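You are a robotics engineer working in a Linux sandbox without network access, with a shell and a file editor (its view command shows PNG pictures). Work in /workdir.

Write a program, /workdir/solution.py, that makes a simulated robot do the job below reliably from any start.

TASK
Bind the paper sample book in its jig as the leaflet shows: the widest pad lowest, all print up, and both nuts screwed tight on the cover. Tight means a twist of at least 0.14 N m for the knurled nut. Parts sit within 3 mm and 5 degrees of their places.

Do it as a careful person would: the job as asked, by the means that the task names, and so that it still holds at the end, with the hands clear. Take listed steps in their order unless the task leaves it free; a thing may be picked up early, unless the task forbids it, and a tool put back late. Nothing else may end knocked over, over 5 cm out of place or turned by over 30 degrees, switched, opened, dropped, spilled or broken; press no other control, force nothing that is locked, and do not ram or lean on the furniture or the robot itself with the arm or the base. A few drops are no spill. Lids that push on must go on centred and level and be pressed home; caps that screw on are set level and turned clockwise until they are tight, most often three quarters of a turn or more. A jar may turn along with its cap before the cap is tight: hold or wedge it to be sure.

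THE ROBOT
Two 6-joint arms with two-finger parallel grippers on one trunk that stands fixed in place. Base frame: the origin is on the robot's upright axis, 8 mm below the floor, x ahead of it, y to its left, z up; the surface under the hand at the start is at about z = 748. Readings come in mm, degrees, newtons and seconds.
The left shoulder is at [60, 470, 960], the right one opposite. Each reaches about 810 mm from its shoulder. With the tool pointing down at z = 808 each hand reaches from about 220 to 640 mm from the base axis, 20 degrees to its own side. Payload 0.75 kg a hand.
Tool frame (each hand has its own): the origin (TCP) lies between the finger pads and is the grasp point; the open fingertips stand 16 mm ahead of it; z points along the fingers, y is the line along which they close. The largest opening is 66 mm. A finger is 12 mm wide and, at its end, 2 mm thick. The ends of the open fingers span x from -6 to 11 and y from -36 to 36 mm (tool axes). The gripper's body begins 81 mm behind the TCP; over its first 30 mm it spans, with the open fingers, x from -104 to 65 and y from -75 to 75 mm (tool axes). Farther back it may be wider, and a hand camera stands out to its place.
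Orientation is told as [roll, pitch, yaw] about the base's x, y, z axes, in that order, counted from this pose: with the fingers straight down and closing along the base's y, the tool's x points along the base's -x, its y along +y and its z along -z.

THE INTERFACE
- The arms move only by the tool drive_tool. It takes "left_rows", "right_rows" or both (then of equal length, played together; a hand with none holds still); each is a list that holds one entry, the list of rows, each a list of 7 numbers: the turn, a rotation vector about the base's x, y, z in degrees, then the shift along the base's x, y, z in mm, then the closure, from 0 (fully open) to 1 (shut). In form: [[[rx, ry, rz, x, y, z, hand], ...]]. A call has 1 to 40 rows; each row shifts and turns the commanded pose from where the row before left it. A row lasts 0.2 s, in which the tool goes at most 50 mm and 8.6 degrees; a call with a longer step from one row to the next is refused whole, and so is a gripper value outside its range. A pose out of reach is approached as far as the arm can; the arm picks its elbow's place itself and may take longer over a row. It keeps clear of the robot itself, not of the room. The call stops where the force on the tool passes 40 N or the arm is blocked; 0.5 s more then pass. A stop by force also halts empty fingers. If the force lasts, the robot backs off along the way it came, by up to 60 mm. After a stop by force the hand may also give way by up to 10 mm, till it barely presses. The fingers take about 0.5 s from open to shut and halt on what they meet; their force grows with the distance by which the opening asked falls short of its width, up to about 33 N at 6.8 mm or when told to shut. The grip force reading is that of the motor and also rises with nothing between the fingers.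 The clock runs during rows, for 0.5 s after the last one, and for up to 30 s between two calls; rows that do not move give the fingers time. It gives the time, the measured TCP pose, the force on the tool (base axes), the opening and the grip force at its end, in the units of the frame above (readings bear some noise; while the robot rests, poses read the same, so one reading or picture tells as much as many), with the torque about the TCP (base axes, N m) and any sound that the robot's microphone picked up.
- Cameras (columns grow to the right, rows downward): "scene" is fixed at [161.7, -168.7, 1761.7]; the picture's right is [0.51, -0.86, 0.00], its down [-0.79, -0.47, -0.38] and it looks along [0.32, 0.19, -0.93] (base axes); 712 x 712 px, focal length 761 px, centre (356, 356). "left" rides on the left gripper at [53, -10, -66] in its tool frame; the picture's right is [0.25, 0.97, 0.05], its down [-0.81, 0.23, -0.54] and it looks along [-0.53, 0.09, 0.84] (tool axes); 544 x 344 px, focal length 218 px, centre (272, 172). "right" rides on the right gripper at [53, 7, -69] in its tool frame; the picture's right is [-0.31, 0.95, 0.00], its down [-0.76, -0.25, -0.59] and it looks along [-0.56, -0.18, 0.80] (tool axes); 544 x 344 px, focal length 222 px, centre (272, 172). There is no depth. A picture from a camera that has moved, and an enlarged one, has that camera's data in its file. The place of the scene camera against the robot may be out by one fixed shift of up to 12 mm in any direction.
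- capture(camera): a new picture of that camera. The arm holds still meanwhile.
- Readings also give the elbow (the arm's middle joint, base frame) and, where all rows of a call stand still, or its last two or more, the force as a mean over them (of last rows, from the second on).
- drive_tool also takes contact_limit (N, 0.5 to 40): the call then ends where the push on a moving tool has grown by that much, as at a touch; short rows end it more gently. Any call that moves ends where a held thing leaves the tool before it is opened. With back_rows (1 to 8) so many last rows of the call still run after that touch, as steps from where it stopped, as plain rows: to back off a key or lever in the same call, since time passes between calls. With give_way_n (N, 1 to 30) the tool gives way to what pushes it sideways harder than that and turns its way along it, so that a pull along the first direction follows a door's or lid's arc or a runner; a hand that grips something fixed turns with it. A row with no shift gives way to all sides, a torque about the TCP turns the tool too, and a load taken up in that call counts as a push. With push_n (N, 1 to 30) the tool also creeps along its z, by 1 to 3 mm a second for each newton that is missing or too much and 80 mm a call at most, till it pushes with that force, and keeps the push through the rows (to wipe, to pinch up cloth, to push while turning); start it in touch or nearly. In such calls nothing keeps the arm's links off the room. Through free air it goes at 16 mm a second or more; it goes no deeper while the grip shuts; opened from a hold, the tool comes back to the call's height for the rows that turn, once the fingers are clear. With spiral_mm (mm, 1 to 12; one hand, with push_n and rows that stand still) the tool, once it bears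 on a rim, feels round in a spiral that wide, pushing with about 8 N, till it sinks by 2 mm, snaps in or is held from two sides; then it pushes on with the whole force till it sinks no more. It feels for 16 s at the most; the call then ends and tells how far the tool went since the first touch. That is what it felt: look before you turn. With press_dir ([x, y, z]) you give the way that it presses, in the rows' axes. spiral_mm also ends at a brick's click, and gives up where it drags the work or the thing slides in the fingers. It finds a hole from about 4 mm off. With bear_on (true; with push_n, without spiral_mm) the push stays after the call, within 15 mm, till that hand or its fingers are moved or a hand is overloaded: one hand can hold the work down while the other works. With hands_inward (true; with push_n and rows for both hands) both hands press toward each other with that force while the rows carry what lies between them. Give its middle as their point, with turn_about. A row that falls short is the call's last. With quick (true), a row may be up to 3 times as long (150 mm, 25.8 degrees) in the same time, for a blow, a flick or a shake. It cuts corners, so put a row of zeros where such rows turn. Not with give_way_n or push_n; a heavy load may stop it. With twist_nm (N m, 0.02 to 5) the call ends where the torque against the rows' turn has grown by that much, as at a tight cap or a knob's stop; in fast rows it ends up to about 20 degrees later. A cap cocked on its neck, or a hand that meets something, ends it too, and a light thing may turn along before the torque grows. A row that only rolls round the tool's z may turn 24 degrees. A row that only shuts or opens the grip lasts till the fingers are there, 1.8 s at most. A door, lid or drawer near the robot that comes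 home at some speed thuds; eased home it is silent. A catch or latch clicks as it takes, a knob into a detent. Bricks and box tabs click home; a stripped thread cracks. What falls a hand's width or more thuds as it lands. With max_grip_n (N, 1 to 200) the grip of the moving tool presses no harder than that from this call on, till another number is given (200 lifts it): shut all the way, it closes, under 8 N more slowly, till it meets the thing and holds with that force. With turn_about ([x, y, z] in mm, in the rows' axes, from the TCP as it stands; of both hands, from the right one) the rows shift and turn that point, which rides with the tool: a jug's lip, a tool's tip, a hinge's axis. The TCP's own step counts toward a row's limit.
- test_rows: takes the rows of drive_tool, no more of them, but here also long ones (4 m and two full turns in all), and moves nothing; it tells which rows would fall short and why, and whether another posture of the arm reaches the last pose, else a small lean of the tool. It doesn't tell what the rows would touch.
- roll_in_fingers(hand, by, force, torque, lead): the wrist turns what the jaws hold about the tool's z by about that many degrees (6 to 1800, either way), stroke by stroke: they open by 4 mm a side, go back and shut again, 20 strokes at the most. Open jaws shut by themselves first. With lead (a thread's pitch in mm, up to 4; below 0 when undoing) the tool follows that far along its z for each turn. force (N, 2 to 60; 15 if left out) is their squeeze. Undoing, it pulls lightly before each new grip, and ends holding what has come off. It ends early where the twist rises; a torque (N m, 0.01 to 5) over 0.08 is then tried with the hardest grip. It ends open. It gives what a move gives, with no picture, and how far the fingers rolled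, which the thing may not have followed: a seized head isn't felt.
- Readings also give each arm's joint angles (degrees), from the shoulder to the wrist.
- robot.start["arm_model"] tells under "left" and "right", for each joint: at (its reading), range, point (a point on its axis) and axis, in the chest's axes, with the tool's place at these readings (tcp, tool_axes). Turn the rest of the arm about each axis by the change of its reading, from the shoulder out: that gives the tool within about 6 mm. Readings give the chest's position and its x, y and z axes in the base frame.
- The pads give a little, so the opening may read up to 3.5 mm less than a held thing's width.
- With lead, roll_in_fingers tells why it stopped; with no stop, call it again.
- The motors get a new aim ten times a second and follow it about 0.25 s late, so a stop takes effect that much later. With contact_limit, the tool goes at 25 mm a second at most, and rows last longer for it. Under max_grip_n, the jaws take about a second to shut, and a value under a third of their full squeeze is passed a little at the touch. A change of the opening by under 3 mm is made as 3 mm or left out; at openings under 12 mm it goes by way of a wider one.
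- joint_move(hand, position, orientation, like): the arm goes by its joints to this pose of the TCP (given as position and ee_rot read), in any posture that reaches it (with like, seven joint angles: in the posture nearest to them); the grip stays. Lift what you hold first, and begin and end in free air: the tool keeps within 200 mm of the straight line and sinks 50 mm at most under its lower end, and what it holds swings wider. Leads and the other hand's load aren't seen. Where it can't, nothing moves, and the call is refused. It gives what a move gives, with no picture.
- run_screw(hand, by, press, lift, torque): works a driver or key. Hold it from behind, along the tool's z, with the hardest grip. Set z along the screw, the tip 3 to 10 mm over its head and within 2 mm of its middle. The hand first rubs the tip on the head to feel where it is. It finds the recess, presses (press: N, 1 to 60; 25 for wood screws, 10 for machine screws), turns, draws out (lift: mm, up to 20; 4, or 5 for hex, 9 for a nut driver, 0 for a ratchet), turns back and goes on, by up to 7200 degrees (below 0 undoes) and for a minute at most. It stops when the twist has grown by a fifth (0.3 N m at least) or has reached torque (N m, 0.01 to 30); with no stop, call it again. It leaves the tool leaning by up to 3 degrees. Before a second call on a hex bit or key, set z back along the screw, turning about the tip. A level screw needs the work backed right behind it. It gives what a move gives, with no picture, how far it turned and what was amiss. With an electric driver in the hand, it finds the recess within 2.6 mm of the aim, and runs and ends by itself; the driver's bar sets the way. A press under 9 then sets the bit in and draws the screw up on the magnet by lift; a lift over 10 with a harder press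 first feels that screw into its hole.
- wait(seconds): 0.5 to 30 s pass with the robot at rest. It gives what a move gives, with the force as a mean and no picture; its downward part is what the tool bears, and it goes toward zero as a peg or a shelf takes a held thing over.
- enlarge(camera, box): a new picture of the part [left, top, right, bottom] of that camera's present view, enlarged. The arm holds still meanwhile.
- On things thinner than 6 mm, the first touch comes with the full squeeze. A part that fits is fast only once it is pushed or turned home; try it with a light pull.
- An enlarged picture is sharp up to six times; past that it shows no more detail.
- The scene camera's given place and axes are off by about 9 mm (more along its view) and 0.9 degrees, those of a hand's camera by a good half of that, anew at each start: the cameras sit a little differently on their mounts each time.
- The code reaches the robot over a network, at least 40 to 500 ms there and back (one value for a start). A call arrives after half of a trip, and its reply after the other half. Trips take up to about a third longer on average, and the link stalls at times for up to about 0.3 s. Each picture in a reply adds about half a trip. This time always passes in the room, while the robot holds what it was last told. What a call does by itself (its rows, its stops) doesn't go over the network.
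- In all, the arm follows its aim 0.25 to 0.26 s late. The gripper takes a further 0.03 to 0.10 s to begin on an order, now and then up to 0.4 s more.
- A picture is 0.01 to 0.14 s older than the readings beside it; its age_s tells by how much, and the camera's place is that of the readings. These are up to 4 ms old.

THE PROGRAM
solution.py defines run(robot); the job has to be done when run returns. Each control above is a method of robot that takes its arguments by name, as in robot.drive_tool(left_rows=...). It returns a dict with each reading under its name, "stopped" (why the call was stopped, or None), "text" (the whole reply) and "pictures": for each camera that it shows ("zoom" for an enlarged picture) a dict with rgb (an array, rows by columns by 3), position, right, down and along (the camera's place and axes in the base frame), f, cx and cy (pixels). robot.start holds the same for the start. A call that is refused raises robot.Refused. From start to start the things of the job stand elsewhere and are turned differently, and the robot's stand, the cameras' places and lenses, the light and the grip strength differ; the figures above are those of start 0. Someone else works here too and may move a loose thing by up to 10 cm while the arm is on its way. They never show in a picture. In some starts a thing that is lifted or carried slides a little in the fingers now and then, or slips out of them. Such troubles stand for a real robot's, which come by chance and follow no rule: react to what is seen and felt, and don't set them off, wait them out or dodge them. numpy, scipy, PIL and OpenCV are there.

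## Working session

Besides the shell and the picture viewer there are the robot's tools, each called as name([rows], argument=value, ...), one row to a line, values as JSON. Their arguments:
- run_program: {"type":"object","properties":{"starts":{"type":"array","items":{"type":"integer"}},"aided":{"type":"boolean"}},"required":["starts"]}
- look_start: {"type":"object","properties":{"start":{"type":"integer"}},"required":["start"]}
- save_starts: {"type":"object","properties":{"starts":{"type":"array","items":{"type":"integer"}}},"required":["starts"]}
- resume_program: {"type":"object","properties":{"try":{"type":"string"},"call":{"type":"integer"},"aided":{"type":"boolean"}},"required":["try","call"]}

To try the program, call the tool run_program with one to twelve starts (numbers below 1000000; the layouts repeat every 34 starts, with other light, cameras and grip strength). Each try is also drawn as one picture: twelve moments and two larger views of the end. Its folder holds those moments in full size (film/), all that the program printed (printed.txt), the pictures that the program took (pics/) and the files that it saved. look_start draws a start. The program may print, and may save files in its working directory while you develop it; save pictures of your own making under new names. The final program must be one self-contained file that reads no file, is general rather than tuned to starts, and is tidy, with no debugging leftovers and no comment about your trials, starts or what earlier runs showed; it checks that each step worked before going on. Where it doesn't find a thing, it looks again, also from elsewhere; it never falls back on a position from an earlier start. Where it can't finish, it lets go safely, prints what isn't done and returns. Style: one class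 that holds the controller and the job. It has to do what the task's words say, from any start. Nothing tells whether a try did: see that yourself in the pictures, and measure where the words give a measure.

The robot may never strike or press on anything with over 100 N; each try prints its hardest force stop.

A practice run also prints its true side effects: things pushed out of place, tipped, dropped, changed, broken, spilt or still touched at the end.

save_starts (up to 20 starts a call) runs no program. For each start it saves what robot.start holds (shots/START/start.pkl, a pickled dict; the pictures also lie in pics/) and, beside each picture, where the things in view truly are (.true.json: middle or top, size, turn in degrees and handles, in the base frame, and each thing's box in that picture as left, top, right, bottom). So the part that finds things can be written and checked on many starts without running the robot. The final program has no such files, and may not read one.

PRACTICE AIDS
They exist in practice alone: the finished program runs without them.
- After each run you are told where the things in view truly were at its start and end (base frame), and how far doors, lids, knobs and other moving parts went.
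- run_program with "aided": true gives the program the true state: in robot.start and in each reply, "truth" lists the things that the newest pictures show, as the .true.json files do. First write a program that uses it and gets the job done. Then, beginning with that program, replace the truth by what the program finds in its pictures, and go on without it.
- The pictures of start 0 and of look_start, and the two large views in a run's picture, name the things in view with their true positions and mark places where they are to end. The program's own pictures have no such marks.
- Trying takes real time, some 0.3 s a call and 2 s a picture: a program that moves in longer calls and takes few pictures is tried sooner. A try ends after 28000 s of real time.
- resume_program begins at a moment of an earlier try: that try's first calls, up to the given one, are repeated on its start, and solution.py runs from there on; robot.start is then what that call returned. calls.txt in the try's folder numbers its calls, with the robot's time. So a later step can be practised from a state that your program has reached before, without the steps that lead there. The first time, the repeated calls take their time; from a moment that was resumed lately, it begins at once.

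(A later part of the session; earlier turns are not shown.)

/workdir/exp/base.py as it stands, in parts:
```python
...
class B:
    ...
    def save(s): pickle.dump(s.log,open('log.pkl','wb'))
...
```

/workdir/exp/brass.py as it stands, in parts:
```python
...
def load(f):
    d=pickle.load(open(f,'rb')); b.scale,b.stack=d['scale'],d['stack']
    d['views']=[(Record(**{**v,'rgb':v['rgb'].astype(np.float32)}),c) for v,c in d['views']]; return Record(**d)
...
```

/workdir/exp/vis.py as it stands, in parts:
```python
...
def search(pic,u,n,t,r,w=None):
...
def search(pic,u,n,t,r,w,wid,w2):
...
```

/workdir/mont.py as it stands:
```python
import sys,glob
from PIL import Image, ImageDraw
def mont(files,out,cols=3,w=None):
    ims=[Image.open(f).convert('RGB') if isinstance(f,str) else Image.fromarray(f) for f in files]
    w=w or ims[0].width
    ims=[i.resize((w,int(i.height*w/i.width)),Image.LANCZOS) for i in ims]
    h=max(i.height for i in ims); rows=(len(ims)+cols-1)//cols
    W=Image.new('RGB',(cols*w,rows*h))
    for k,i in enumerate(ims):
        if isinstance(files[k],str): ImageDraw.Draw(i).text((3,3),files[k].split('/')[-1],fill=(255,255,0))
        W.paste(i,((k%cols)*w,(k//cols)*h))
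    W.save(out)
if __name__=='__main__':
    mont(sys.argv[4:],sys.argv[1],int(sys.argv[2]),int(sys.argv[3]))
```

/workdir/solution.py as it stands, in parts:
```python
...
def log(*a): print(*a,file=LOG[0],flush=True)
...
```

```bash
cd /workdir; grep -h '!!' runs/041_start{20,22,30}/log.txt | cut -c1-260; echo; awk '/PLAN yellow/,/ADDED yellow/' runs/041_start1/log.txt | cut -c1-130 | sed 's/ \+/ /g;s/holes//;s/lag2//' | awk '!(/measure_held/&&(c++%2))' | awk 'NR<13||(NR>20&&NR<56)||/SLID|SEAT/'
```

```text
   !! 258 drive_tool stopped in row 9 (left hand): the held thing left the tool; the commanded pose is now the measured one []
   !! 425 drive_tool stopped in row 6 (left hand): the held thing left the tool; the commanded pose is now the measured one []
   !! 450 drive_tool stopped in row 7 (left hand): the held thing left the tool; the commanded pose is now the measured one []
   !! 303 drive_tool stopped in row 7 (left hand): the held thing left the tool; the commanded pose is now the measured one []
   !! 227 drive_tool stopped in row 9 (left hand): the held thing left the tool; the commanded pose is now the measured one []
   !! 277 drive_tool stopped in row 7 (right hand): the held thing left the tool; the commanded pose is now the measured one []
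   !! 362 drive_tool stopped in row 6 (left hand): the held thing left the tool; the commanded pose is now the measured one []

[251 390s] PLAN yellow [548.77 201.19 747.14 -0.42 -0.46 77.42] left lean 25 e -9 flip 0 cost 2.64 direct
[254 398s] fit 89 pick share 0.99 hits 124 moved [-0.05 -0.01 0.17 -0.11 0.04 -0. ]
[256 400s] fit 90 pick share 1.00 hits 114 moved [-0.02 -0.05 -0.09 0.32 0.02 0.01]
[265 410s] fit 91 measure_held share 0.99 hits 75 moved [ 0.45 -0.42 -0.43 -0.19 -0.06 -0.24]
[265 410s] PICK yellow True 39.9 [ 0.25 -0.42 4.43 -0.48 -0.18 -0.31]
[267 418s]  [ 11.05 -24.15 21.99 11.05 -24.6 21.49]  1.80 Fz -1.2 follow
[268 418s] POST None
[269 418s] POST [0.9 0.6]
[269 418s] POSTS [-0.62 0.86 -0. 0. 0. 0.02]
[270 420s]  [-0.88 -3.46 22.53 -0.89 -3.71 21.54]  0.04 Fz 0.2 follow
[271 420s] fit 93 measure_held share 0.96 hits 73 moved [ 0.25 0.09 0.31 0.55 -0.02 0.07]
[272 421s]  [-0.66 -2.51 13.41 -0.67 -3.07 12.64]  0.19 Fz 0.6 follow
[280 430s] SLIDING
[281 431s]  [ 0.55 0.48 -10.21 0.55 0.54 -11.04]  1.10 Fz 6.0 lower
[282 432s]  [ 0.83 0.79 -11.18 0.83 0.72 -11.48]  0.95 Fz 10.2 lower
[283 433s]  [ -1.18 -5.01 -16.44 -1.21 -4.84 -14.01]  1.56 Fz 0.1 lower
[284 433s] fit 97 measure_held share 0.89 hits 68 moved [ 0.01 0.09 0. 0.27 2.99 -0.01]
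[285 434s]  [ -1.62 -4.4 -13. -1.63 -4.55 -14.31]  0.42 Fz 0.3 lower
[286 436s]  [ -1.42 -3.33 -14.73 -1.43 -3.83 -15.88]  0.06 Fz 4.1 lower
[287 437s]  [ -0.67 -2.09 -18.81 -0.67 -2.88 -19.43]  0.04 Fz 2.3 lower
[288 438s]  [ -0.65 -1.16 -23.38 -0.65 -1.87 -24.17]  0.33 Fz 2.7 lower
[289 438s] fit 99 measure_held share 0.91 hits 69 moved [-0.09 -0.03 -0.04 -0.09 -0.1 0.03]
[290 439s]  [ -0.75 -1. -25.51 -0.75 -1.57 -25.93]  0.27 Fz 4.7 lower
[291 440s]  [ -0.63 0.32 -25.92 -0.63 0.43 -25.43]  -0.04 Fz 6.7 lower
[292 442s]  [ -1. 0.07 -26.64 -1.03 0.34 -24.2 ]  0.40 Fz 6.8 lower
[293 443s]  [ -1.12 -0.62 -25.63 -1.12 -0.08 -24.6 ]  -0.18 Fz 2.4 lower
[294 444s]  [ 0.35 1.01 -25.62 0.34 1.04 -27.09]  -0.82 Fz 15.2 lower
[295 444s] fit 101 measure_held share 0.83 hits 63 moved [ 0.15 -0.05 0.07 0.01 0.33 0.03]
[296 446s]  [ -0.76 -0.47 -21.44 -0.77 -0.91 -22.11]  3.28 Fz -4.6 follow
[297 447s]  [ 0.34 -0.19 -23.93 0.34 -0.08 -23.52]  0.51 Fz 1.2 lower
[298 448s]  [ 0.04 -0.66 -25.68 0.04 -0.55 -25.25]  0.25 Fz 5.6 lower
[299 449s]  [ 0.62 0.33 -25.69 0.62 0.28 -25.28]  0.13 Fz 5.0 lower
[300 450s]  [ 0.47 0.2 -26.21 0.46 0.25 -24.72]  0.80 Fz 7.9 lower
[301 450s] fit 103 measure_held share 0.86 hits 65 moved [ 0.02 0.04 0.06 -0.04 -0.01 -0.02]
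[302 452s]  [ -0.76 -1.76 -21.82 -0.76 -1.41 -21.72]  2.95 Fz -4.0 follow
[303 453s]  [ 0.96 0.24 -19.46 0.96 -0.08 -19.41]  0.78 Fz 1.8 lower
[304 454s]  [ 0.6 -0.12 -21.65 0.6 -0.35 -21.95]  0.84 Fz 1.6 lower
[305 455s]  [ 1.04 0.25 -22.76 1.04 0.09 -22.69]  0.76 Fz 1.9 lower
[306 457s]  [ 1.8 -0.37 -25.3 1.8 -0.65 -24.87]  0.84 Fz 2.3 lower
[307 458s]  [ 1.9 0.39 -25.5 1.9 0.54 -24.71]  0.64 Fz 4.9 lower
[308 459s]  [ -0.74 -1.83 -26.09 -0.76 -0.84 -24.19]  0.47 Fz 7.3 lower
[309 460s]  [ -0.84 -2.36 -25.86 -0.85 -1.62 -24.14]  0.39 Fz 3.4 lower
[310 461s]  [ 0.97 0.77 -25.38 0.97 0.74 -26.53]  -0.41 Fz 10.7 lower
[311 461s] fit 105 measure_held share 0.87 hits 66 moved [ 0.02 -0.03 0.04 0.01 -0.02 0. ]
[312 463s]  [ 0.07 -0.18 -20.88 0.07 -0.51 -20.77]  2.97 Fz -3.9 follow
[313 464s]  [ 0.83 0.21 -21.72 0.83 0.41 -21.6 ]  0.57 Fz 1.7 lower
[314 466s]  [ 1.5 0.14 -25.02 1.5 0.36 -24.89]  0.86 Fz 2.9 lower
[582 754s] SLID 5.1
[591 764s] SEAT yellow [-0.12 -0.44 0.24 0.97 0.02 0.16]
```

```bash
cd /workdir; for k in "(blue|green|yellow|pink)" dark brass; do grep -hE "PICK $k True" runs/04[01]_*/log.txt | sed 's/.*\[ *//' | awk '{printf "%.0f\n",$3}' | sort -n | uniq -c | awk '{printf "%s:%s ",$2,$1}'; echo; done; awk '/PLAN dark/,/ADDED dark/' runs/041_start23/log.txt | cut -c1-130 | sed 's/ \+/ /g;s/holes//;s/lag2//' | awk '!(/measure_held/&&(c++%2))' | awk 'NR==1||(NR>4&&NR<12)||(NR>20&&NR<46)||/SLID|SEAT|POSTS/'
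```

```text
-7:1 -6:1 -4:1 -3:2 -2:2 -1:6 -0:11 0:16 1:38 2:18 3:7 4:5 5:1 
-7:1 -2:2 -1:5 -0:2 0:3 1:4 2:6 3:3 
-1:1 0:8 1:8 2:19 3:1 5:1 
[335 580s] PLAN dark [414.37 387.82 755.17 -0.29 0.42 128.27] left lean 25 e 27 flip 0 cost 0.68 direct
[349 600s] PICK dark True 29.3 [-2.06 -0.14 1.99 0.3 1.4 0.58]
[351 608s]  [ 1.04 36.38 27.53 1.04 36.35 28.13]  1.01 Fz 0.0 follow
[352 608s] POST [0.7 1. ]
[353 608s] POST [0.5 1.2]
[353 608s] POSTS [-1.15 0.58 -0.2 0. 0. -0.1 ]
[354 610s]  [ 0.46 0.12 24.79 0.46 -0.29 24.53]  3.15 Fz -2.4 follow
[355 610s] fit 131 measure_held share 0.85 hits 67 moved [-0.19 0.03 -0.1 0.72 -0.44 -0.04]
[365 626s]  [-0.46 -0.94 -1.39 -0.46 -0.98 -1.89]  0.47 Fz 2.1 lower
[366 627s]  [ 1.34 0.37 -4.37 1.34 0.38 -4.1 ]  0.47 Fz 2.0 lower
[367 628s]  [ 0.81 0.16 -6.15 0.81 0.02 -6.09]  0.42 Fz 2.0 lower
[368 628s] fit 133 measure_held share 0.78 hits 58 moved [-0.25 0.6 2.08 0.34 1.16 -0.42]
[368 628s] SLIDING
[369 630s]  [ 1.17 0.25 -5.82 1.17 -0.46 -6.28]  0.51 Fz 3.6 lower
[370 632s]  [ 1.12 -0.02 -7.13 1.11 -0.3 -6.29]  0.53 Fz 8.6 lower
[371 632s] fit 135 measure_held share 0.77 hits 57 moved [ 0.2 -0.46 -1.14 0.03 0.37 0.11]
[372 634s]  [-0.31 -0.82 -4.19 -0.31 -0.75 -4.62]  3.20 Fz -5.1 follow
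[373 635s]  [-0.15 -0.04 -3.6 -0.15 -0.17 -3.83]  0.48 Fz 1.6 lower
[374 637s]  [-0.27 -0.1 -6.41 -0.27 -0.3 -6.65]  0.53 Fz 2.9 lower
[375 638s]  [ 0.89 2.69 -7.78 0.88 3.15 -7.23]  0.46 Fz 2.9 lower
[376 639s]  [ 1. 2.52 -8. 1. 2.91 -7.28]  0.31 Fz 3.0 lower
[377 641s]  [ 1.34 0.84 -10.34 1.33 1.45 -9.3 ]  0.13 Fz 6.1 lower
[378 642s]  [ 1.35 0.8 -10.24 1.34 1.14 -9.21]  -0.12 Fz 3.8 lower
[379 644s]  [ 1.07 0.58 -10.88 1.06 0.95 -9.51]  0.37 Fz 9.8 lower
[380 644s] fit 137 measure_held share 0.78 hits 57 moved [-0.24 0.28 1.53 0.63 2.06 -0.12]
[381 646s]  [ 0.59 -0.62 -4.1 0.59 -0.75 -4.01]  3.15 Fz -3.4 follow
[382 647s]  [-0.14 -0.82 -5.9 -0.14 -0.85 -5.81]  0.47 Fz 2.3 lower
[383 649s]  [-0.46 -0.96 -6.38 -0.46 -1.09 -6.48]  0.14 Fz 1.7 lower
[384 650s]  [-0.46 -1.06 -7. -0.46 -0.91 -6.93]  -0.21 Fz 4.4 lower
[385 651s]  [-0.59 -0.3 -9.27 -0.6 -0.22 -8.48]  0.32 Fz 4.2 lower
[386 653s]  [ 0.74 0.55 -9.37 0.74 0.8 -8.75]  -0.50 Fz 6.5 lower
[387 654s]  [ 0.37 -0.36 -10.48 0.35 0.73 -8.61]  0.19 Fz 8.5 lower
[388 654s] fit 139 measure_held share 0.85 hits 60 moved [-0.07 0.65 2.2 0.06 1.72 -0.61]
[629 978s] SLID 12.1
[643 996s] SLIDING
[783 1185s] SLID 16.0
[798 1205s] SLIDING
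[1175 1712s] SLID 4.9
[1184 1726s] SEAT dark [ 0.27 -0.37 -0.08 -0.63 -0.08 -0.19]
```

```bash
cd /workdir; python3 - <<'E'
import glob,re,numpy as np
np.set_printoptions(precision=1,suppress=True,linewidth=200)
D={}
for f in glob.glob('runs/04[01]_*/log.txt')+glob.glob('runs/037_*/log.txt'):
    for l in open(f):
        m=re.search(r'SEAT (\w+) \[(.*)\]',l)
        if m and m[1]!='brass':
            v=np.array(m[2].split(),float); D.setdefault(m[1],[]).append(v)
            if abs(v[2])>1.3 or abs(v[3])>2.5 or abs(v[4])>.8: print(f[5:16],m[1],v)
for k,v in D.items(): print(k,len(v),np.mean(v,0),np.std(v,0))
E
awk '/PLAN green/,/survey/' runs/041_start25/log.txt | cut -c1-130 | sed 's/ \+/ /g;s/holes//;s/lag2//' | awk '!(/measure_held/&&(c++%2))' | awk '/survey/{exit} {print}' > /tmp/g.txt; grep -E "PLAN|PICK|POSTS" /tmp/g.txt; tail -32 /tmp/g.txt;  grep -E "PLAN green" runs/041_start25/log.txt | tail -1
```

```text
040_start22 blue [ 1.1 -0.9  1.6 -0.3 -0.2  0. ]
041_start20 dark [ 0.3  0.5  2.  -1.   1.6  0.5]
040_start18 blue [-1.   1.5  1.4 -0.5  0.2 -0.1]
041_start30 blue [ 0.9  1.2  1.8 -0.3 -0.2 -0.3]
041_start27 blue [-1.3  1.1  1.5  0.8  0.   0.1]
037_start9/ blue [ 1.5 -1.1  1.9 -0.1  0.1  0.1]
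037_start27 blue [ 1.1 -0.   1.4  0.5 -0.1  0.5]
037_start1/ dark [-0.8  1.4 -3.5 -1.  -0.   0.2]
blue 35 [-0.2  0.3  0.7 -0.1  0.   0. ] [0.7 0.8 0.5 0.6 0.2 0.1]
green 34 [-0.4  0.4  0.3  0.2  0.  -0. ] [0.7 0.7 0.3 0.6 0.2 0.2]
yellow 34 [-0.3  0.3  0.4  0.  -0.   0. ] [0.8 0.9 0.2 0.8 0.1 0.1]
pink 34 [-0.3  0.5  0.3  0.2  0.  -0. ] [0.9 0.9 0.3 0.8 0.2 0.1]
dark 34 [ 0.1  0.6  0.1  0.1  0.  -0. ] [0.8 0.7 0.7 0.7 0.3 0.2]
[185 350s] PLAN green [ 469.99 277.9 753.24 0.2 -0.81 -149.88] left lean 25 e -18 flip 0 cost 1.44 direct
[199 368s] PICK green True 46.0 [ 0.4 0.05 1.25 0.36 -0.04 -0.41]
[203 373s] POSTS [-0.79 -0.03 -0.01 0. 0. 0. ]
[241 405s] fit 92 measure_held share 0.93 hits 67 moved [ 0.01 -0. 0.03 -0. 0. -0.01]
[242 405s] fit 94 measure_held share 0.93 hits 67 moved [-0.01 -0.01 0. 0.02 0.01 -0. ]
[243 405s] fit 96 measure_held share 0.92 hits 66 moved [-0.01 -0.02 0.07 -0.08 -0.07 -0.02]
[244 405s] fit 98 measure_held share 0.89 hits 64 moved [-0.02 0. -0.04 -0. 0.03 0. ]
[245 405s] fit 100 measure_held share 0.89 hits 64 moved [ 0.04 0.01 -0.01 0.13 0.03 0.01]
[246 405s] fit 102 measure_held share 0.89 hits 64 moved [-0.04 0.01 -0.14 -0.05 0.12 0.01]
[247 405s] fit 104 measure_held share 0.93 hits 67 moved [ 0.03 -0.02 0.13 0.04 -0.06 0.01]
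[248 405s] fit 106 measure_held share 0.90 hits 65 moved [-0.01 0. 0.02 0. -0.03 -0.03]
[249 405s] fit 108 measure_held share 0.89 hits 64 moved [-0.02 0.01 -0.11 -0.02 0.09 0.01]
[250 405s] fit 110 measure_held share 0.92 hits 66 moved [ 0.05 -0.02 0.13 0.09 -0.06 -0.01]
[251 405s] fit 112 measure_held share 0.89 hits 64 moved [ 0. 0.02 -0.04 0.04 0.02 0. ]
[252 405s] fit 114 measure_held share 0.93 hits 67 moved [-0.03 -0.02 -0. -0.15 0.01 0. ]
[253 405s] fit 116 measure_held share 0.90 hits 65 moved [ 0. -0. 0.03 0.06 -0.02 -0.01]
[254 405s] fit 118 measure_held share 0.89 hits 64 moved [ 0.01 0.01 -0.01 0.03 0.04 -0.01]
[255 405s] fit 120 measure_held share 0.89 hits 64 moved [-0.04 -0.01 -0.02 -0.13 0. 0. ]
[256 405s] fit 122 measure_held share 0.90 hits 65 moved [ 0.03 0. 0.04 0.09 -0.04 -0. ]
[257 405s] fit 124 measure_held share 0.89 hits 64 moved [ 0. 0.03 -0.08 0.15 0.12 0.02]
[258 405s] fit 126 measure_held share 0.93 hits 67 moved [ 0.03 -0.01 0.07 0.02 -0.05 -0.03]
[259 405s] fit 128 measure_held share 0.92 hits 66 moved [-0.05 -0.02 -0.02 -0.23 -0.04 0.01]
[260 405s] fit 130 measure_held share 0.89 hits 64 moved [ 0.03 0.02 -0.02 0.24 0.09 0. ]
[261 405s] fit 132 measure_held share 0.92 hits 66 moved [-0.01 -0.01 -0. -0.13 -0.01 -0. ]
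[262 405s] fit 134 measure_held share 0.92 hits 66 moved [-0. -0. 0.02 0.02 -0.02 -0. ]
[263 405s] fit 136 measure_held share 0.90 hits 65 moved [ 0.03 0.01 0.02 0.09 0.02 -0. ]
[264 405s] fit 138 measure_held share 0.90 hits 65 moved [ 0. -0. -0.02 -0.03 0.07 -0.01]
[265 405s] fit 140 measure_held share 0.90 hits 65 moved [-0.01 -0. -0. -0.01 -0.02 0. ]
[266 405s] fit 142 measure_held share 0.90 hits 65 moved [-0.02 -0.01 -0.03 -0.08 -0. 0.01]
[267 405s] fit 144 measure_held share 0.90 hits 65 moved [ 0. 0.01 -0. 0.04 0.01 -0. ]
[268 405s] fit 146 measure_held share 0.92 hits 66 moved [ 0.02 -0. 0.04 0.03 -0.03 -0.01]
[268 405s] SLID 29.8
[268 405s] ENGAGED True
[277 426s] fit 150 check_seat share 0.34 hits 93 moved [ 1.3 -1.12 8.23 -10.77 -4.33 -0.21]
[277 426s] SEAT green None
[308 491s] PLAN green [467.63 -22.46 784.48  -3.59  -4.29 -92.26] right lean 15 e 9 flip 1 cost 3.13 direct
```

```bash
cd /workdir; awk '/SLIDING/,0' /tmp/g.txt | head -18; awk '/PLAN dark/,/ADDED dark/' runs/041_start20/log.txt | cut -c1-130 | sed 's/ \+/ /g;s/holes//;s/lag2//' | awk '!(/measure_held/&&(c++%2))' > /tmp/g.txt; grep -E "PLAN|PICK|POSTS" /tmp/g.txt; tail -14 /tmp/g.txt; awk '/PLAN dark/,/ADDED dark/' runs/041_start42/log.txt | cut -c1-130 | sed 's/ \+/ /g;s/holes//;s/lag2//' | grep -v measure_held | grep -B1 -E "PICK|POST|SLIDING|SEAT" | grep -v -E "^--|SLIDING|follow|fit"
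```

```text
[215 387s] SLIDING
[216 389s]  [ 0.33 2.36 -6.99 0.32 2.1 -6.16]  0.26 Fz 3.0 lower
[217 390s]  [ 0.67 1.94 -7.15 0.66 1.94 -6.51]  0.06 Fz 4.4 lower
[218 391s]  [ 0.67 1.77 -7.55 0.66 1.76 -6.16]  0.40 Fz 8.5 lower
[219 391s] fit 68 measure_held share 0.95 hits 70 moved [ 0.03 0. -0.1 0.05 0.67 0.01]
[220 393s]  [-0.31 -0.71 -3.88 -0.31 -1.16 -3.89]  3.05 Fz -4.5 follow
[221 395s]  [-0.24 -0.36 -3.4 -0.24 -0.09 -3.44]  0.43 Fz 0.2 lower
[222 396s]  [-0.48 -0.52 -4.17 -0.48 -0.16 -4.4 ]  0.17 Fz 1.8 lower
[223 397s]  [ 0.74 0.54 -7.37 0.74 0.46 -6.84]  0.21 Fz 0.1 lower
[224 398s]  [ 1.13 1.19 -7.62 1.13 1.27 -6.72]  -0.07 Fz 3.2 lower
[225 400s]  [ 1.08 1.04 -7.69 1.08 1.3 -6.98]  -0.36 Fz 3.0 lower
[226 401s]  [ 1.18 1.13 -9.77 1.18 1.23 -9.25]  -0.27 Fz 3.7 lower
[227 402s]  [ 0.38 0.92 -12.3 0.38 0.77 -12.14]  -0.21 Fz 3.1 lower
[228 403s]  [ 0.28 0.82 -12.7 0.28 0.67 -12.54]  -0.34 Fz 4.9 lower
[229 405s]  [ -0.37 0.1 -16.15 -0.38 -0.39 -15.41]  0.29 Fz 6.6 lower
[230 405s] fit 70 measure_held share 0.90 hits 65 moved [ 0.27 0.29 2.23 0.39 -5.54 0.63]
[231 405s] fit 72 measure_held share 0.90 hits 65 moved [ 0.06 -0.02 0.07 -0.16 0.01 -0.05]
[232 405s] fit 74 measure_held share 0.93 hits 67 moved [-0.04 0.01 -0.04 -0.03 -0.01 0.02]
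[413 686s] PLAN dark [548.13 68.08 752.21 5.54 4.05 -90.14] left lean 35 e -9 flip 0 cost 0.89 direct
[428 710s] PICK dark False 41.4 
[433 717s] PLAN dark [547.37 77.05 753.34 6.17 4.4 -89.55] left lean 40 e -9 flip 0 cost 1.09 direct
[448 737s] PICK dark True 28.9 [ 1.93 0.07 2.76 0.9 -0.92 0.89]
[452 740s] POSTS [0.05 0.4 0. 0. 0. 0.01]
[470 776s] PLAN dark [ 528.5 9.46 744.63 -0.1 0.52 -104.33] left lean -35 e -63 flip 0 cost inf direct
[495 827s] PLAN dark [544.39 26.4 743.89 0.12 0.06 -55.57] left lean 30 e -18 flip 0 cost 1.73 direct
[509 846s] PICK dark True 28.9 [-1.84 -0.31 -6.54 -0.53 13.71 -0.41]
[513 850s] POSTS [0.21 0.71 0.01 0. 0. 0.02]
[538 880s] fit 198 measure_held share 0.81 hits 73 moved [-0.09 0.04 1.02 0.03 -0.71 -0.05]
[539 882s]  [-0.51 0.56 -3.15 -0.51 0.38 -3.77]  3.41 Fz -4.3 follow
[540 883s]  [ 1.43 1.88 -2.44 1.43 1.51 -1.96]  0.76 Fz 2.2 lower
[541 884s]  [ 1.19 1.46 -2.89 1.19 1.2 -2.23]  0.69 Fz 1.7 lower
[542 885s]  [ 0.47 -0.12 -5.68 0.47 0.12 -5.36]  0.55 Fz 1.5 lower
[543 887s]  [ 0.18 -0.28 -7.27 0.18 -0.06 -6.94]  0.34 Fz 2.0 lower
[544 888s]  [ 0.24 -0.31 -8.73 0.24 -0.03 -8.58]  0.17 Fz 3.8 lower
[545 889s]  [ 0.4 -0.08 -9.21 0.4 0.23 -8.14]  0.63 Fz 8.1 lower
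[546 889s] fit 200 measure_held share 0.71 hits 65 moved [-0.08 0.05 -1.15 -1.06 0.96 0.16]
[546 889s] SLID 2.0
[546 889s] ENGAGED True
[555 901s] fit 204 check_seat share 0.92 hits 235 moved [ 0.41 0.6 2.07 -1.01 1.63 0.49]
[555 901s] SEAT dark [ 0.35 0.54 2.02 -1.01 1.63 0.49]
[555 901s] ADDED dark
[406 609s] PICK dark True 30.5 [-0.79 0.16 2.7 0.32 0.24 -0.44]
[409 617s] POST None
[410 617s] POST [0.9 0.2]
[410 617s] POSTS [-0.13 0.89 0. 0. 0. 0.02]
[419 628s]  [ 1.17 2.24 -0.82 1.16 2.51 0.31]  0.18 Fz 8.9 lower
[433 643s]  [ 1.18 1.65 -1.06 1.17 1.74 -0.33]  0.66 Fz 8.1 lower
[445 657s]  [ 1.75 -0.83 -0.9 1.74 -1.15 0.56]  0.75 Fz 8.6 lower
[450 661s] POST None
[451 661s] POST [ 1.5 -0.3]
[451 661s] POSTS [0.41 1.43 0.01 0. 0. 0.04]
[463 675s]  [ 0.89 0.67 -6.35 0.88 0.34 -5.71]  0.14 Fz 3.6 lower
[478 692s]  [-0.53 -1.26 -6.54 -0.53 -1.06 -6.69]  0.53 Fz 0.6 lower
[545 765s] SEAT dark [-0.22 0.2 0.49 -0.79 -0.11 -0.23]
```

```bash
cd /workdir; awk '/PLAN dark/,/ADDED dark/' runs/041_start23/log.txt | grep measure_held | awk '!(c++%2)' | sed 's/ \+/ /g;s/measure_held share//;s/fit [0-9]*//;s/moved//' | awk 'NR<=42{printf "%s ", $0; if(NR%2==0) print ""}' | sed 's/ [0-9]*s\]/]/g;s/hits//g'; R=runs/041_start23; python3 mont.py pics/a.png 3 520 $(ls $R/f0355_*|head -1) $(ls $R/f0368_*|head -1) $(ls $R/f0380_*|head -1) $(ls $R/f0388_*|head -1) $(ls $R/f0629_*|head -1) $(ls $R/f0783_*|head -1)
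```

```text
[349]   0.86  70  [ 0.5 -0.14 -0.64 0.63 0.82 0.67] [355]   0.85  67  [-0.19 0.03 -0.1 0.72 -0.44 -0.04] 
[368]   0.78  58  [-0.25 0.6 2.08 0.34 1.16 -0.42] [371]   0.77  57  [ 0.2 -0.46 -1.14 0.03 0.37 0.11] 
[380]   0.78  57  [-0.24 0.28 1.53 0.63 2.06 -0.12] [388]   0.85  60  [-0.07 0.65 2.2 0.06 1.72 -0.61] 
[396]   0.83  58  [ 0.05 0.05 0.39 0.49 1.22 -0.21] [402]   0.79  55  [ 0.01 -0.25 -0.02 0.09 1.22 0.13] 
[411]   0.75  52  [-0.39 0.63 2.62 -0.25 2.32 -0.42] [419]   0.80  55  [ 0.3 -0.29 -0.75 0.16 0.2 0.01] 
[428]   0.77  51  [-0.33 0.46 1.37 -0.28 0.65 -0.17] [436]   0.78  52  [-0.06 -0.06 0.92 0.01 2.08 -0.05] 
[444]   0.73  49  [ 0.18 -0.08 -0.61 0.4 0.28 -0.17] [454]   0.75  50  [ 0.14 -0.23 0.51 -0.31 0.89 0.29] 
[462]   0.72  48  [ 0.16 0.17 0.15 -0.54 0.52 -0.31] [469]   0.76  51  [ 0.02 -0.18 -0.15 -0.23 0.77 -0.01] 
[477]   0.78  52  [-0.31 -0.05 -0.19 0.57 0.04 0.1 ] [490]   0.81  54  [-0.09 0.16 1.3 -0.17 0.8 -0.04] 
[500]   0.80  53  [-0.11 0.01 1.08 0.06 0.58 0.09] [511]   0.76  51  [ 0.54 -0.53 -0.9 -0.23 0.28 0.49] 
[518]   0.81  55  [-0.11 -0.03 -0.94 0.03 -0.86 -0. ] [529]   0.75  50  [ 0.25 -0.02 -0.29 -0.32 0.35 -0.05] 
[539]   0.81  55  [-0.39 -0.13 0.34 0.19 -0.07 0.29] [550]   0.79  54  [ 0.13 0.12 0.75 -0.28 0.93 -0.08] 
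[558]   0.81  55  [-0.02 -0.06 -0.36 0.18 -0.31 -0.02] [570]   0.75  51  [ 0.62 0.01 -0.08 -0.46 0.49 -0.29] 
[578]   0.79  54  [-0.28 0.14 -0.57 -0.19 -0.14 -0.15] [588]   0.81  54  [-0.22 -0.08 1.02 0.11 0.73 0.21] 
[601]   0.76  52  [ 0.53 -0.22 0.01 0.05 -0.05 0.37] [611]   0.76  51  [-0.39 0.17 1.45 0.46 0.72 -0. ] 
[620]   0.74  49  [ 0.05 -0.02 0.78 0.11 1.67 0.13] [629]   0.92  61  [-0.2 0.18 -0.5 -0.03 -2.11 -0.41] 
[632]   0.93  62  [ 0.33 -0.09 -1.26 -0.05 -1.05 0.06] [643]   0.81  54  [ 0.13 -0. -0.95 -0.39 -0.56 -0.15] 
[645]   0.81  54  [-0.37 0.05 0.87 0.38 0.25 0.13] [655]   0.74  50  [ 0.68 -0.11 -0.26 -0.51 1.23 -0.21] 
[662]   0.78  52  [-0.43 0.22 0.87 0.25 0.16 -0.03] [671]   0.76  51  [-0.19 -0.09 -0.44 0.26 0.15 0.06] 
[678]   0.75  50  [ 0.31 -0.02 0.01 -0.29 0.34 -0.12] [687]   0.76  51  [ 0.23 -0.05 -1.01 -0.48 -0.56 -0.07] 
[698]   0.75  50  [ 0.16 -0.05 1.78 0.28 1.84 0.11] [709]   0.78  52  [-0.19 0.01 -0.93 -0.04 -0.14 -0.06] 
```

View /workdir/pics/a.png

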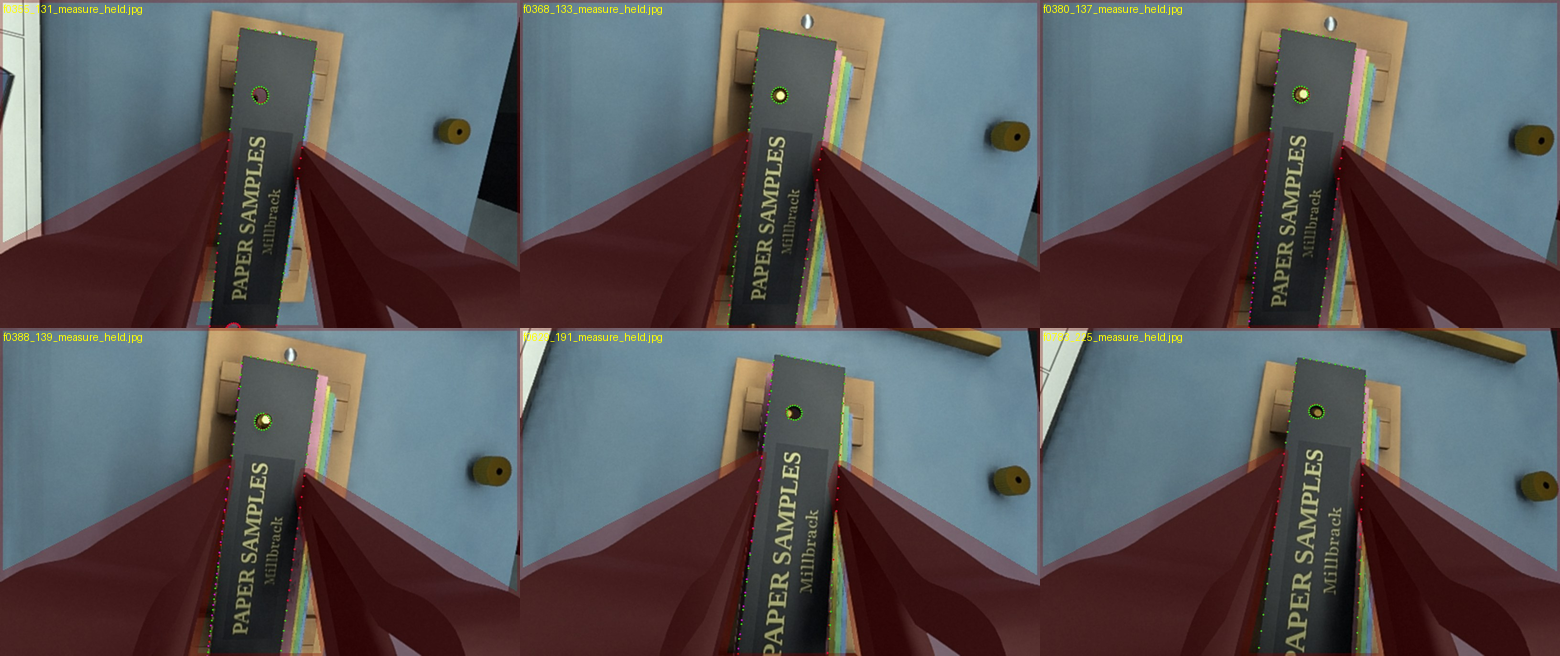

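```bash
cd /workdir; for f in runs/03[3-9]_*/log.txt runs/04[01]_*/log.txt; do awk -v f=${f:5:11} '/PLAN/{p=$4" "$(NF-14)" "; match($0,/(left|right) lean.*cost [^ ]*/); p=$4" "substr($0,RSTART,RLENGTH); k=""} /PICK/{k=$0; sub(/.*PICK [a-z]* /,"",k)} /left the tool/{print f,$2,"row",$7,p,k}' $f; done | sed 's/ \+/ /g'; grep -c "PICK" runs/03[3-9]_*/log.txt runs/04[01]_*/log.txt | awk -F: '{s+=$2} END{print s}'; grep -h "PICK.*True" runs/03[3-9]_*/log.txt runs/04[01]_*/log.txt | wc -l; for f in runs/037_*/log.txt runs/04[01]_*/log.txt; do awk -v f=${f:5:11} '/PLAN/{ match($0,/(left|right) lean.*cost [^ ]*/); p=$4" "substr($0,RSTART,RLENGTH)} /PICK.*True/{k=$0; sub(/.*\[ */,"",k); split(k,a," "); if(a[5]>4||a[5]<-4||a[3]<-2.5||a[3]>4) print f,p,k}' $f; done | sed 's/ \+/ /g'
```

```text
033_start10 245 row 9 yellow left lean 10 e 0 flip 0 cost 0.72 True 40.0 [-0.33 0.23 0.61 0.88 0.32 -0.17]
033_start11 102 row 6 blue right lean 15 e 36 flip 1 cost 0.96 
033_start13 189 row 5 green left lean 25 e -9 flip 0 cost 0.65 
033_start14 100 row 6 blue right lean 15 e 18 flip 0 cost 2.46 
033_start14 387 row 6 pink left lean 15 e 0 flip 0 cost 0.18 
033_start17 101 row 6 blue right lean 20 e -18 flip 1 cost 0.51 
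033_start17 344 row 8 pink right lean -5 e 18 flip 0 cost 1.69 True 36.2 [-2.07 -0.12 -0.16 0.07 0.52 -0.06]
033_start33 470 row 7 brass left lean 20 e 0 flip 0 cost 0.26 
033_start4/ 234 row 3 green left lean 25 e -9 flip 0 cost 0.95 
037_start1/ 382 row 7 dark left lean 30 e -9 flip 0 cost 0.84 True 28.5 [ 1.55 -0.21 -0.66 0.5 -0.55 0.82]
037_start1/ 526 row 3 brass right lean 22 e 0 flip 0 cost 1.13 True 18.9 [ 1.08 0.29 -1.62 0.03 -0.02 -0.04]
037_start30 423 row 14 dark right lean 15 e 0 flip 0 cost 2.71 True 29.7 [-0.7 0.66 -1.69 0.3 0.63 0.54]
037_start30 493 row 7 brass right lean 38 e 0 flip 0 cost 3.33 
037_start30 929 row 6 brass right lean 20 e 0 flip 0 cost 0.23 
040_start15 254 row 6 yellow left lean 20 e 36 flip 0 cost 1.09 
040_start22 507 row 3 brass left lean 22 e 0 flip 0 cost 0.32 True 19.4 [ 0.32 -0.27 0.35 -0.05 0.31 -0.28]
040_start22 549 row 3 brass left lean 12 e 0 flip 0 cost 0.04 True 19.1 [-0.79 -0.25 0.93 -0.26 0.51 0.03]
041_start20 258 row 9 yellow left lean -15 e 18 flip 0 cost 3.05 True 40.0 [ 0.26 -0.34 -1.03 -0.46 -0.14 0.77]
041_start20 425 row 6 dark left lean 35 e -9 flip 0 cost 0.89 
041_start20 450 row 7 dark left lean 40 e -9 flip 0 cost 1.09 True 28.9 [ 1.93 0.07 2.76 0.9 -0.92 0.89]
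041_start22 303 row 7 yellow left lean 15 e 0 flip 0 cost 1.10 
041_start30 227 row 9 green left lean 10 e 18 flip 0 cost 3.78 True 47.3 [-0.97 -0.4 3.05 0.47 0.13 0.26]
041_start30 277 row 7 green right lean 30 e 27 flip 1 cost 1.12 
041_start30 362 row 6 yellow left lean 0 e -45 flip 1 cost 4.76 
399
350
037_start14 blue left lean 5 e 0 flip 0 cost 0.27 -2.39 -0.04 -4.88 0.14 -0.02 -0. ]
037_start31 yellow left lean 25 e 63 flip 1 cost 5.55 -1.57 -0.76 -4.05 0.78 -0.9 1.4 ]
037_start31 brass right lean 20 e 0 flip 0 cost 0.24 2.55 0.07 4.07 1.61 0.45 -0.01]
040_start23 blue right lean 25 e 18 flip 1 cost 2.85 -0.74 -0.17 -6.21 -0.94 0.27 -0.44]
040_start32 yellow left lean 10 e -18 flip 0 cost 2.87 -1.02 0.25 4.15 -0.22 -0.08 -0.36]
041_start1/ yellow left lean 25 e -9 flip 0 cost 2.64 0.25 -0.42 4.43 -0.48 -0.18 -0.31]
041_start1/ pink right lean 15 e 0 flip 1 cost 0.12 0.87 -0.35 -2.54 0.3 0.07 -0.06]
041_start20 green left lean 10 e 36 flip 0 cost 3.00 -1.43 0.07 -3.37 0.12 -3.65 -0.36]
041_start20 dark left lean 30 e -18 flip 0 cost 1.73 -1.84 -0.31 -6.54 -0.53 13.71 -0.41]
041_start22 blue right lean 20 e 0 flip 0 cost 2.89 0.57 -0.7 4.55 -13.13 -0.29 0.18]
041_start23 blue right lean 25 e 18 flip 1 cost 2.86 0.05 -0.23 -7.35 -0.19 -1.36 -0.2 ]
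041_start27 green left lean 25 e -18 flip 0 cost 1.39 0.96 -0.4 -3.65 -0.48 0.23 -0.74]
041_start28 brass left lean 12 e 0 flip 0 cost 0.10 2.72 0.01 4.59 -0.02 -2.22 -0.29]
```

```bash
cd /workdir; cat exp/brass.py; ls runs/037_start30/d09[3-6]* runs/033_start33/d04[6-9]* 2>/dev/null; grep -E "PLAN brass|PICK brass|SEAT brass" runs/033_start33/log.txt | cut -c1-150; python3 - <<'E'
import pickle,numpy as np
from PIL import Image
import glob
ims=[]
for f in sorted(glob.glob('runs/037_start30/d09[3-5]*')):
    d=pickle.load(open(f,'rb'))
    for v,c in d['views']: ims.append(np.array(Image.fromarray(v['rgb']).resize((300,300))))
print([t for k,t in d['truth'].items() if 'nut' in k[0]][-1])
Image.fromarray(np.hstack(ims[:5])).save('pics/a.png')
E
```

```text
import sys,pickle,glob; sys.path.insert(0,'/workdir')
import solution as S; from solution import *; from mont import mont
b=BookBinder.__new__(BookBinder)
def load(f):
    d=pickle.load(open(f,'rb')); b.scale,b.stack=d['scale'],d['stack']
    d['views']=[(Record(**{**v,'rgb':v['rgb'].astype(np.float32)}),c) for v,c in d['views']]; return Record(**d)
if __name__=='__main__':
    for f in sorted(glob.glob('/workdir/runs/02[89]*/d*.pkl')):
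        d=load(f); v,c=d.views[0]
        if d.kind=='brass':
            p=b.sample(v.rgb,b.pixels(v,apply(inv(c)@d.result,b.model('brass')(Z*100)[0][:48,2])));p=p[np.argsort(p[:,0])]; print(f[14:],p[[4,24,43]].round().tolist())
runs/033_start33/d0461_pick.pkl
runs/033_start33/d0463_pick.pkl
runs/033_start33/d0482_measure.pkl
runs/033_start33/d0485_pick.pkl
runs/033_start33/d0487_pick.pkl
runs/033_start33/d0495_measure_held.pkl
runs/033_start33/d0497_sight_posts.pkl
runs/033_start33/d0498_measure_held.pkl
runs/037_start30/d0939_measure.pkl
runs/037_start30/d0942_pick.pkl
runs/037_start30/d0944_pick.pkl
runs/037_start30/d0953_measure_held.pkl
runs/037_start30/d0955_measure_held.pkl
[456 724s] PLAN brass [342.03 -60.78 748.62  -0.09   0.05   0.  ] left lean 20 e 0 flip 0 cost 0.26 direct
[473 757s] PICK brass False 33.0 
[482 779s] PLAN brass [ 363.65 -133.92  747.64    0.49    0.68    0.  ] right lean 35 e 0 flip 0 cost 0.80 direct
[495 800s] PICK brass True 19.5 [0.29 0.08 0.45 0.58 0.12 0.13]
[521 834s] SEAT brass [ 0.22  0.95  4.14 -0.21 -0.71 -0.01]
{'name': 'knurled nut', 'centre': [557.0, -56.0, 836.0], 'size': [21.0, 21.0, 13.0], 'yaw': 140.0, 'tilt': 175, 'foot_top_z': [828.0, 843.0]}
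```

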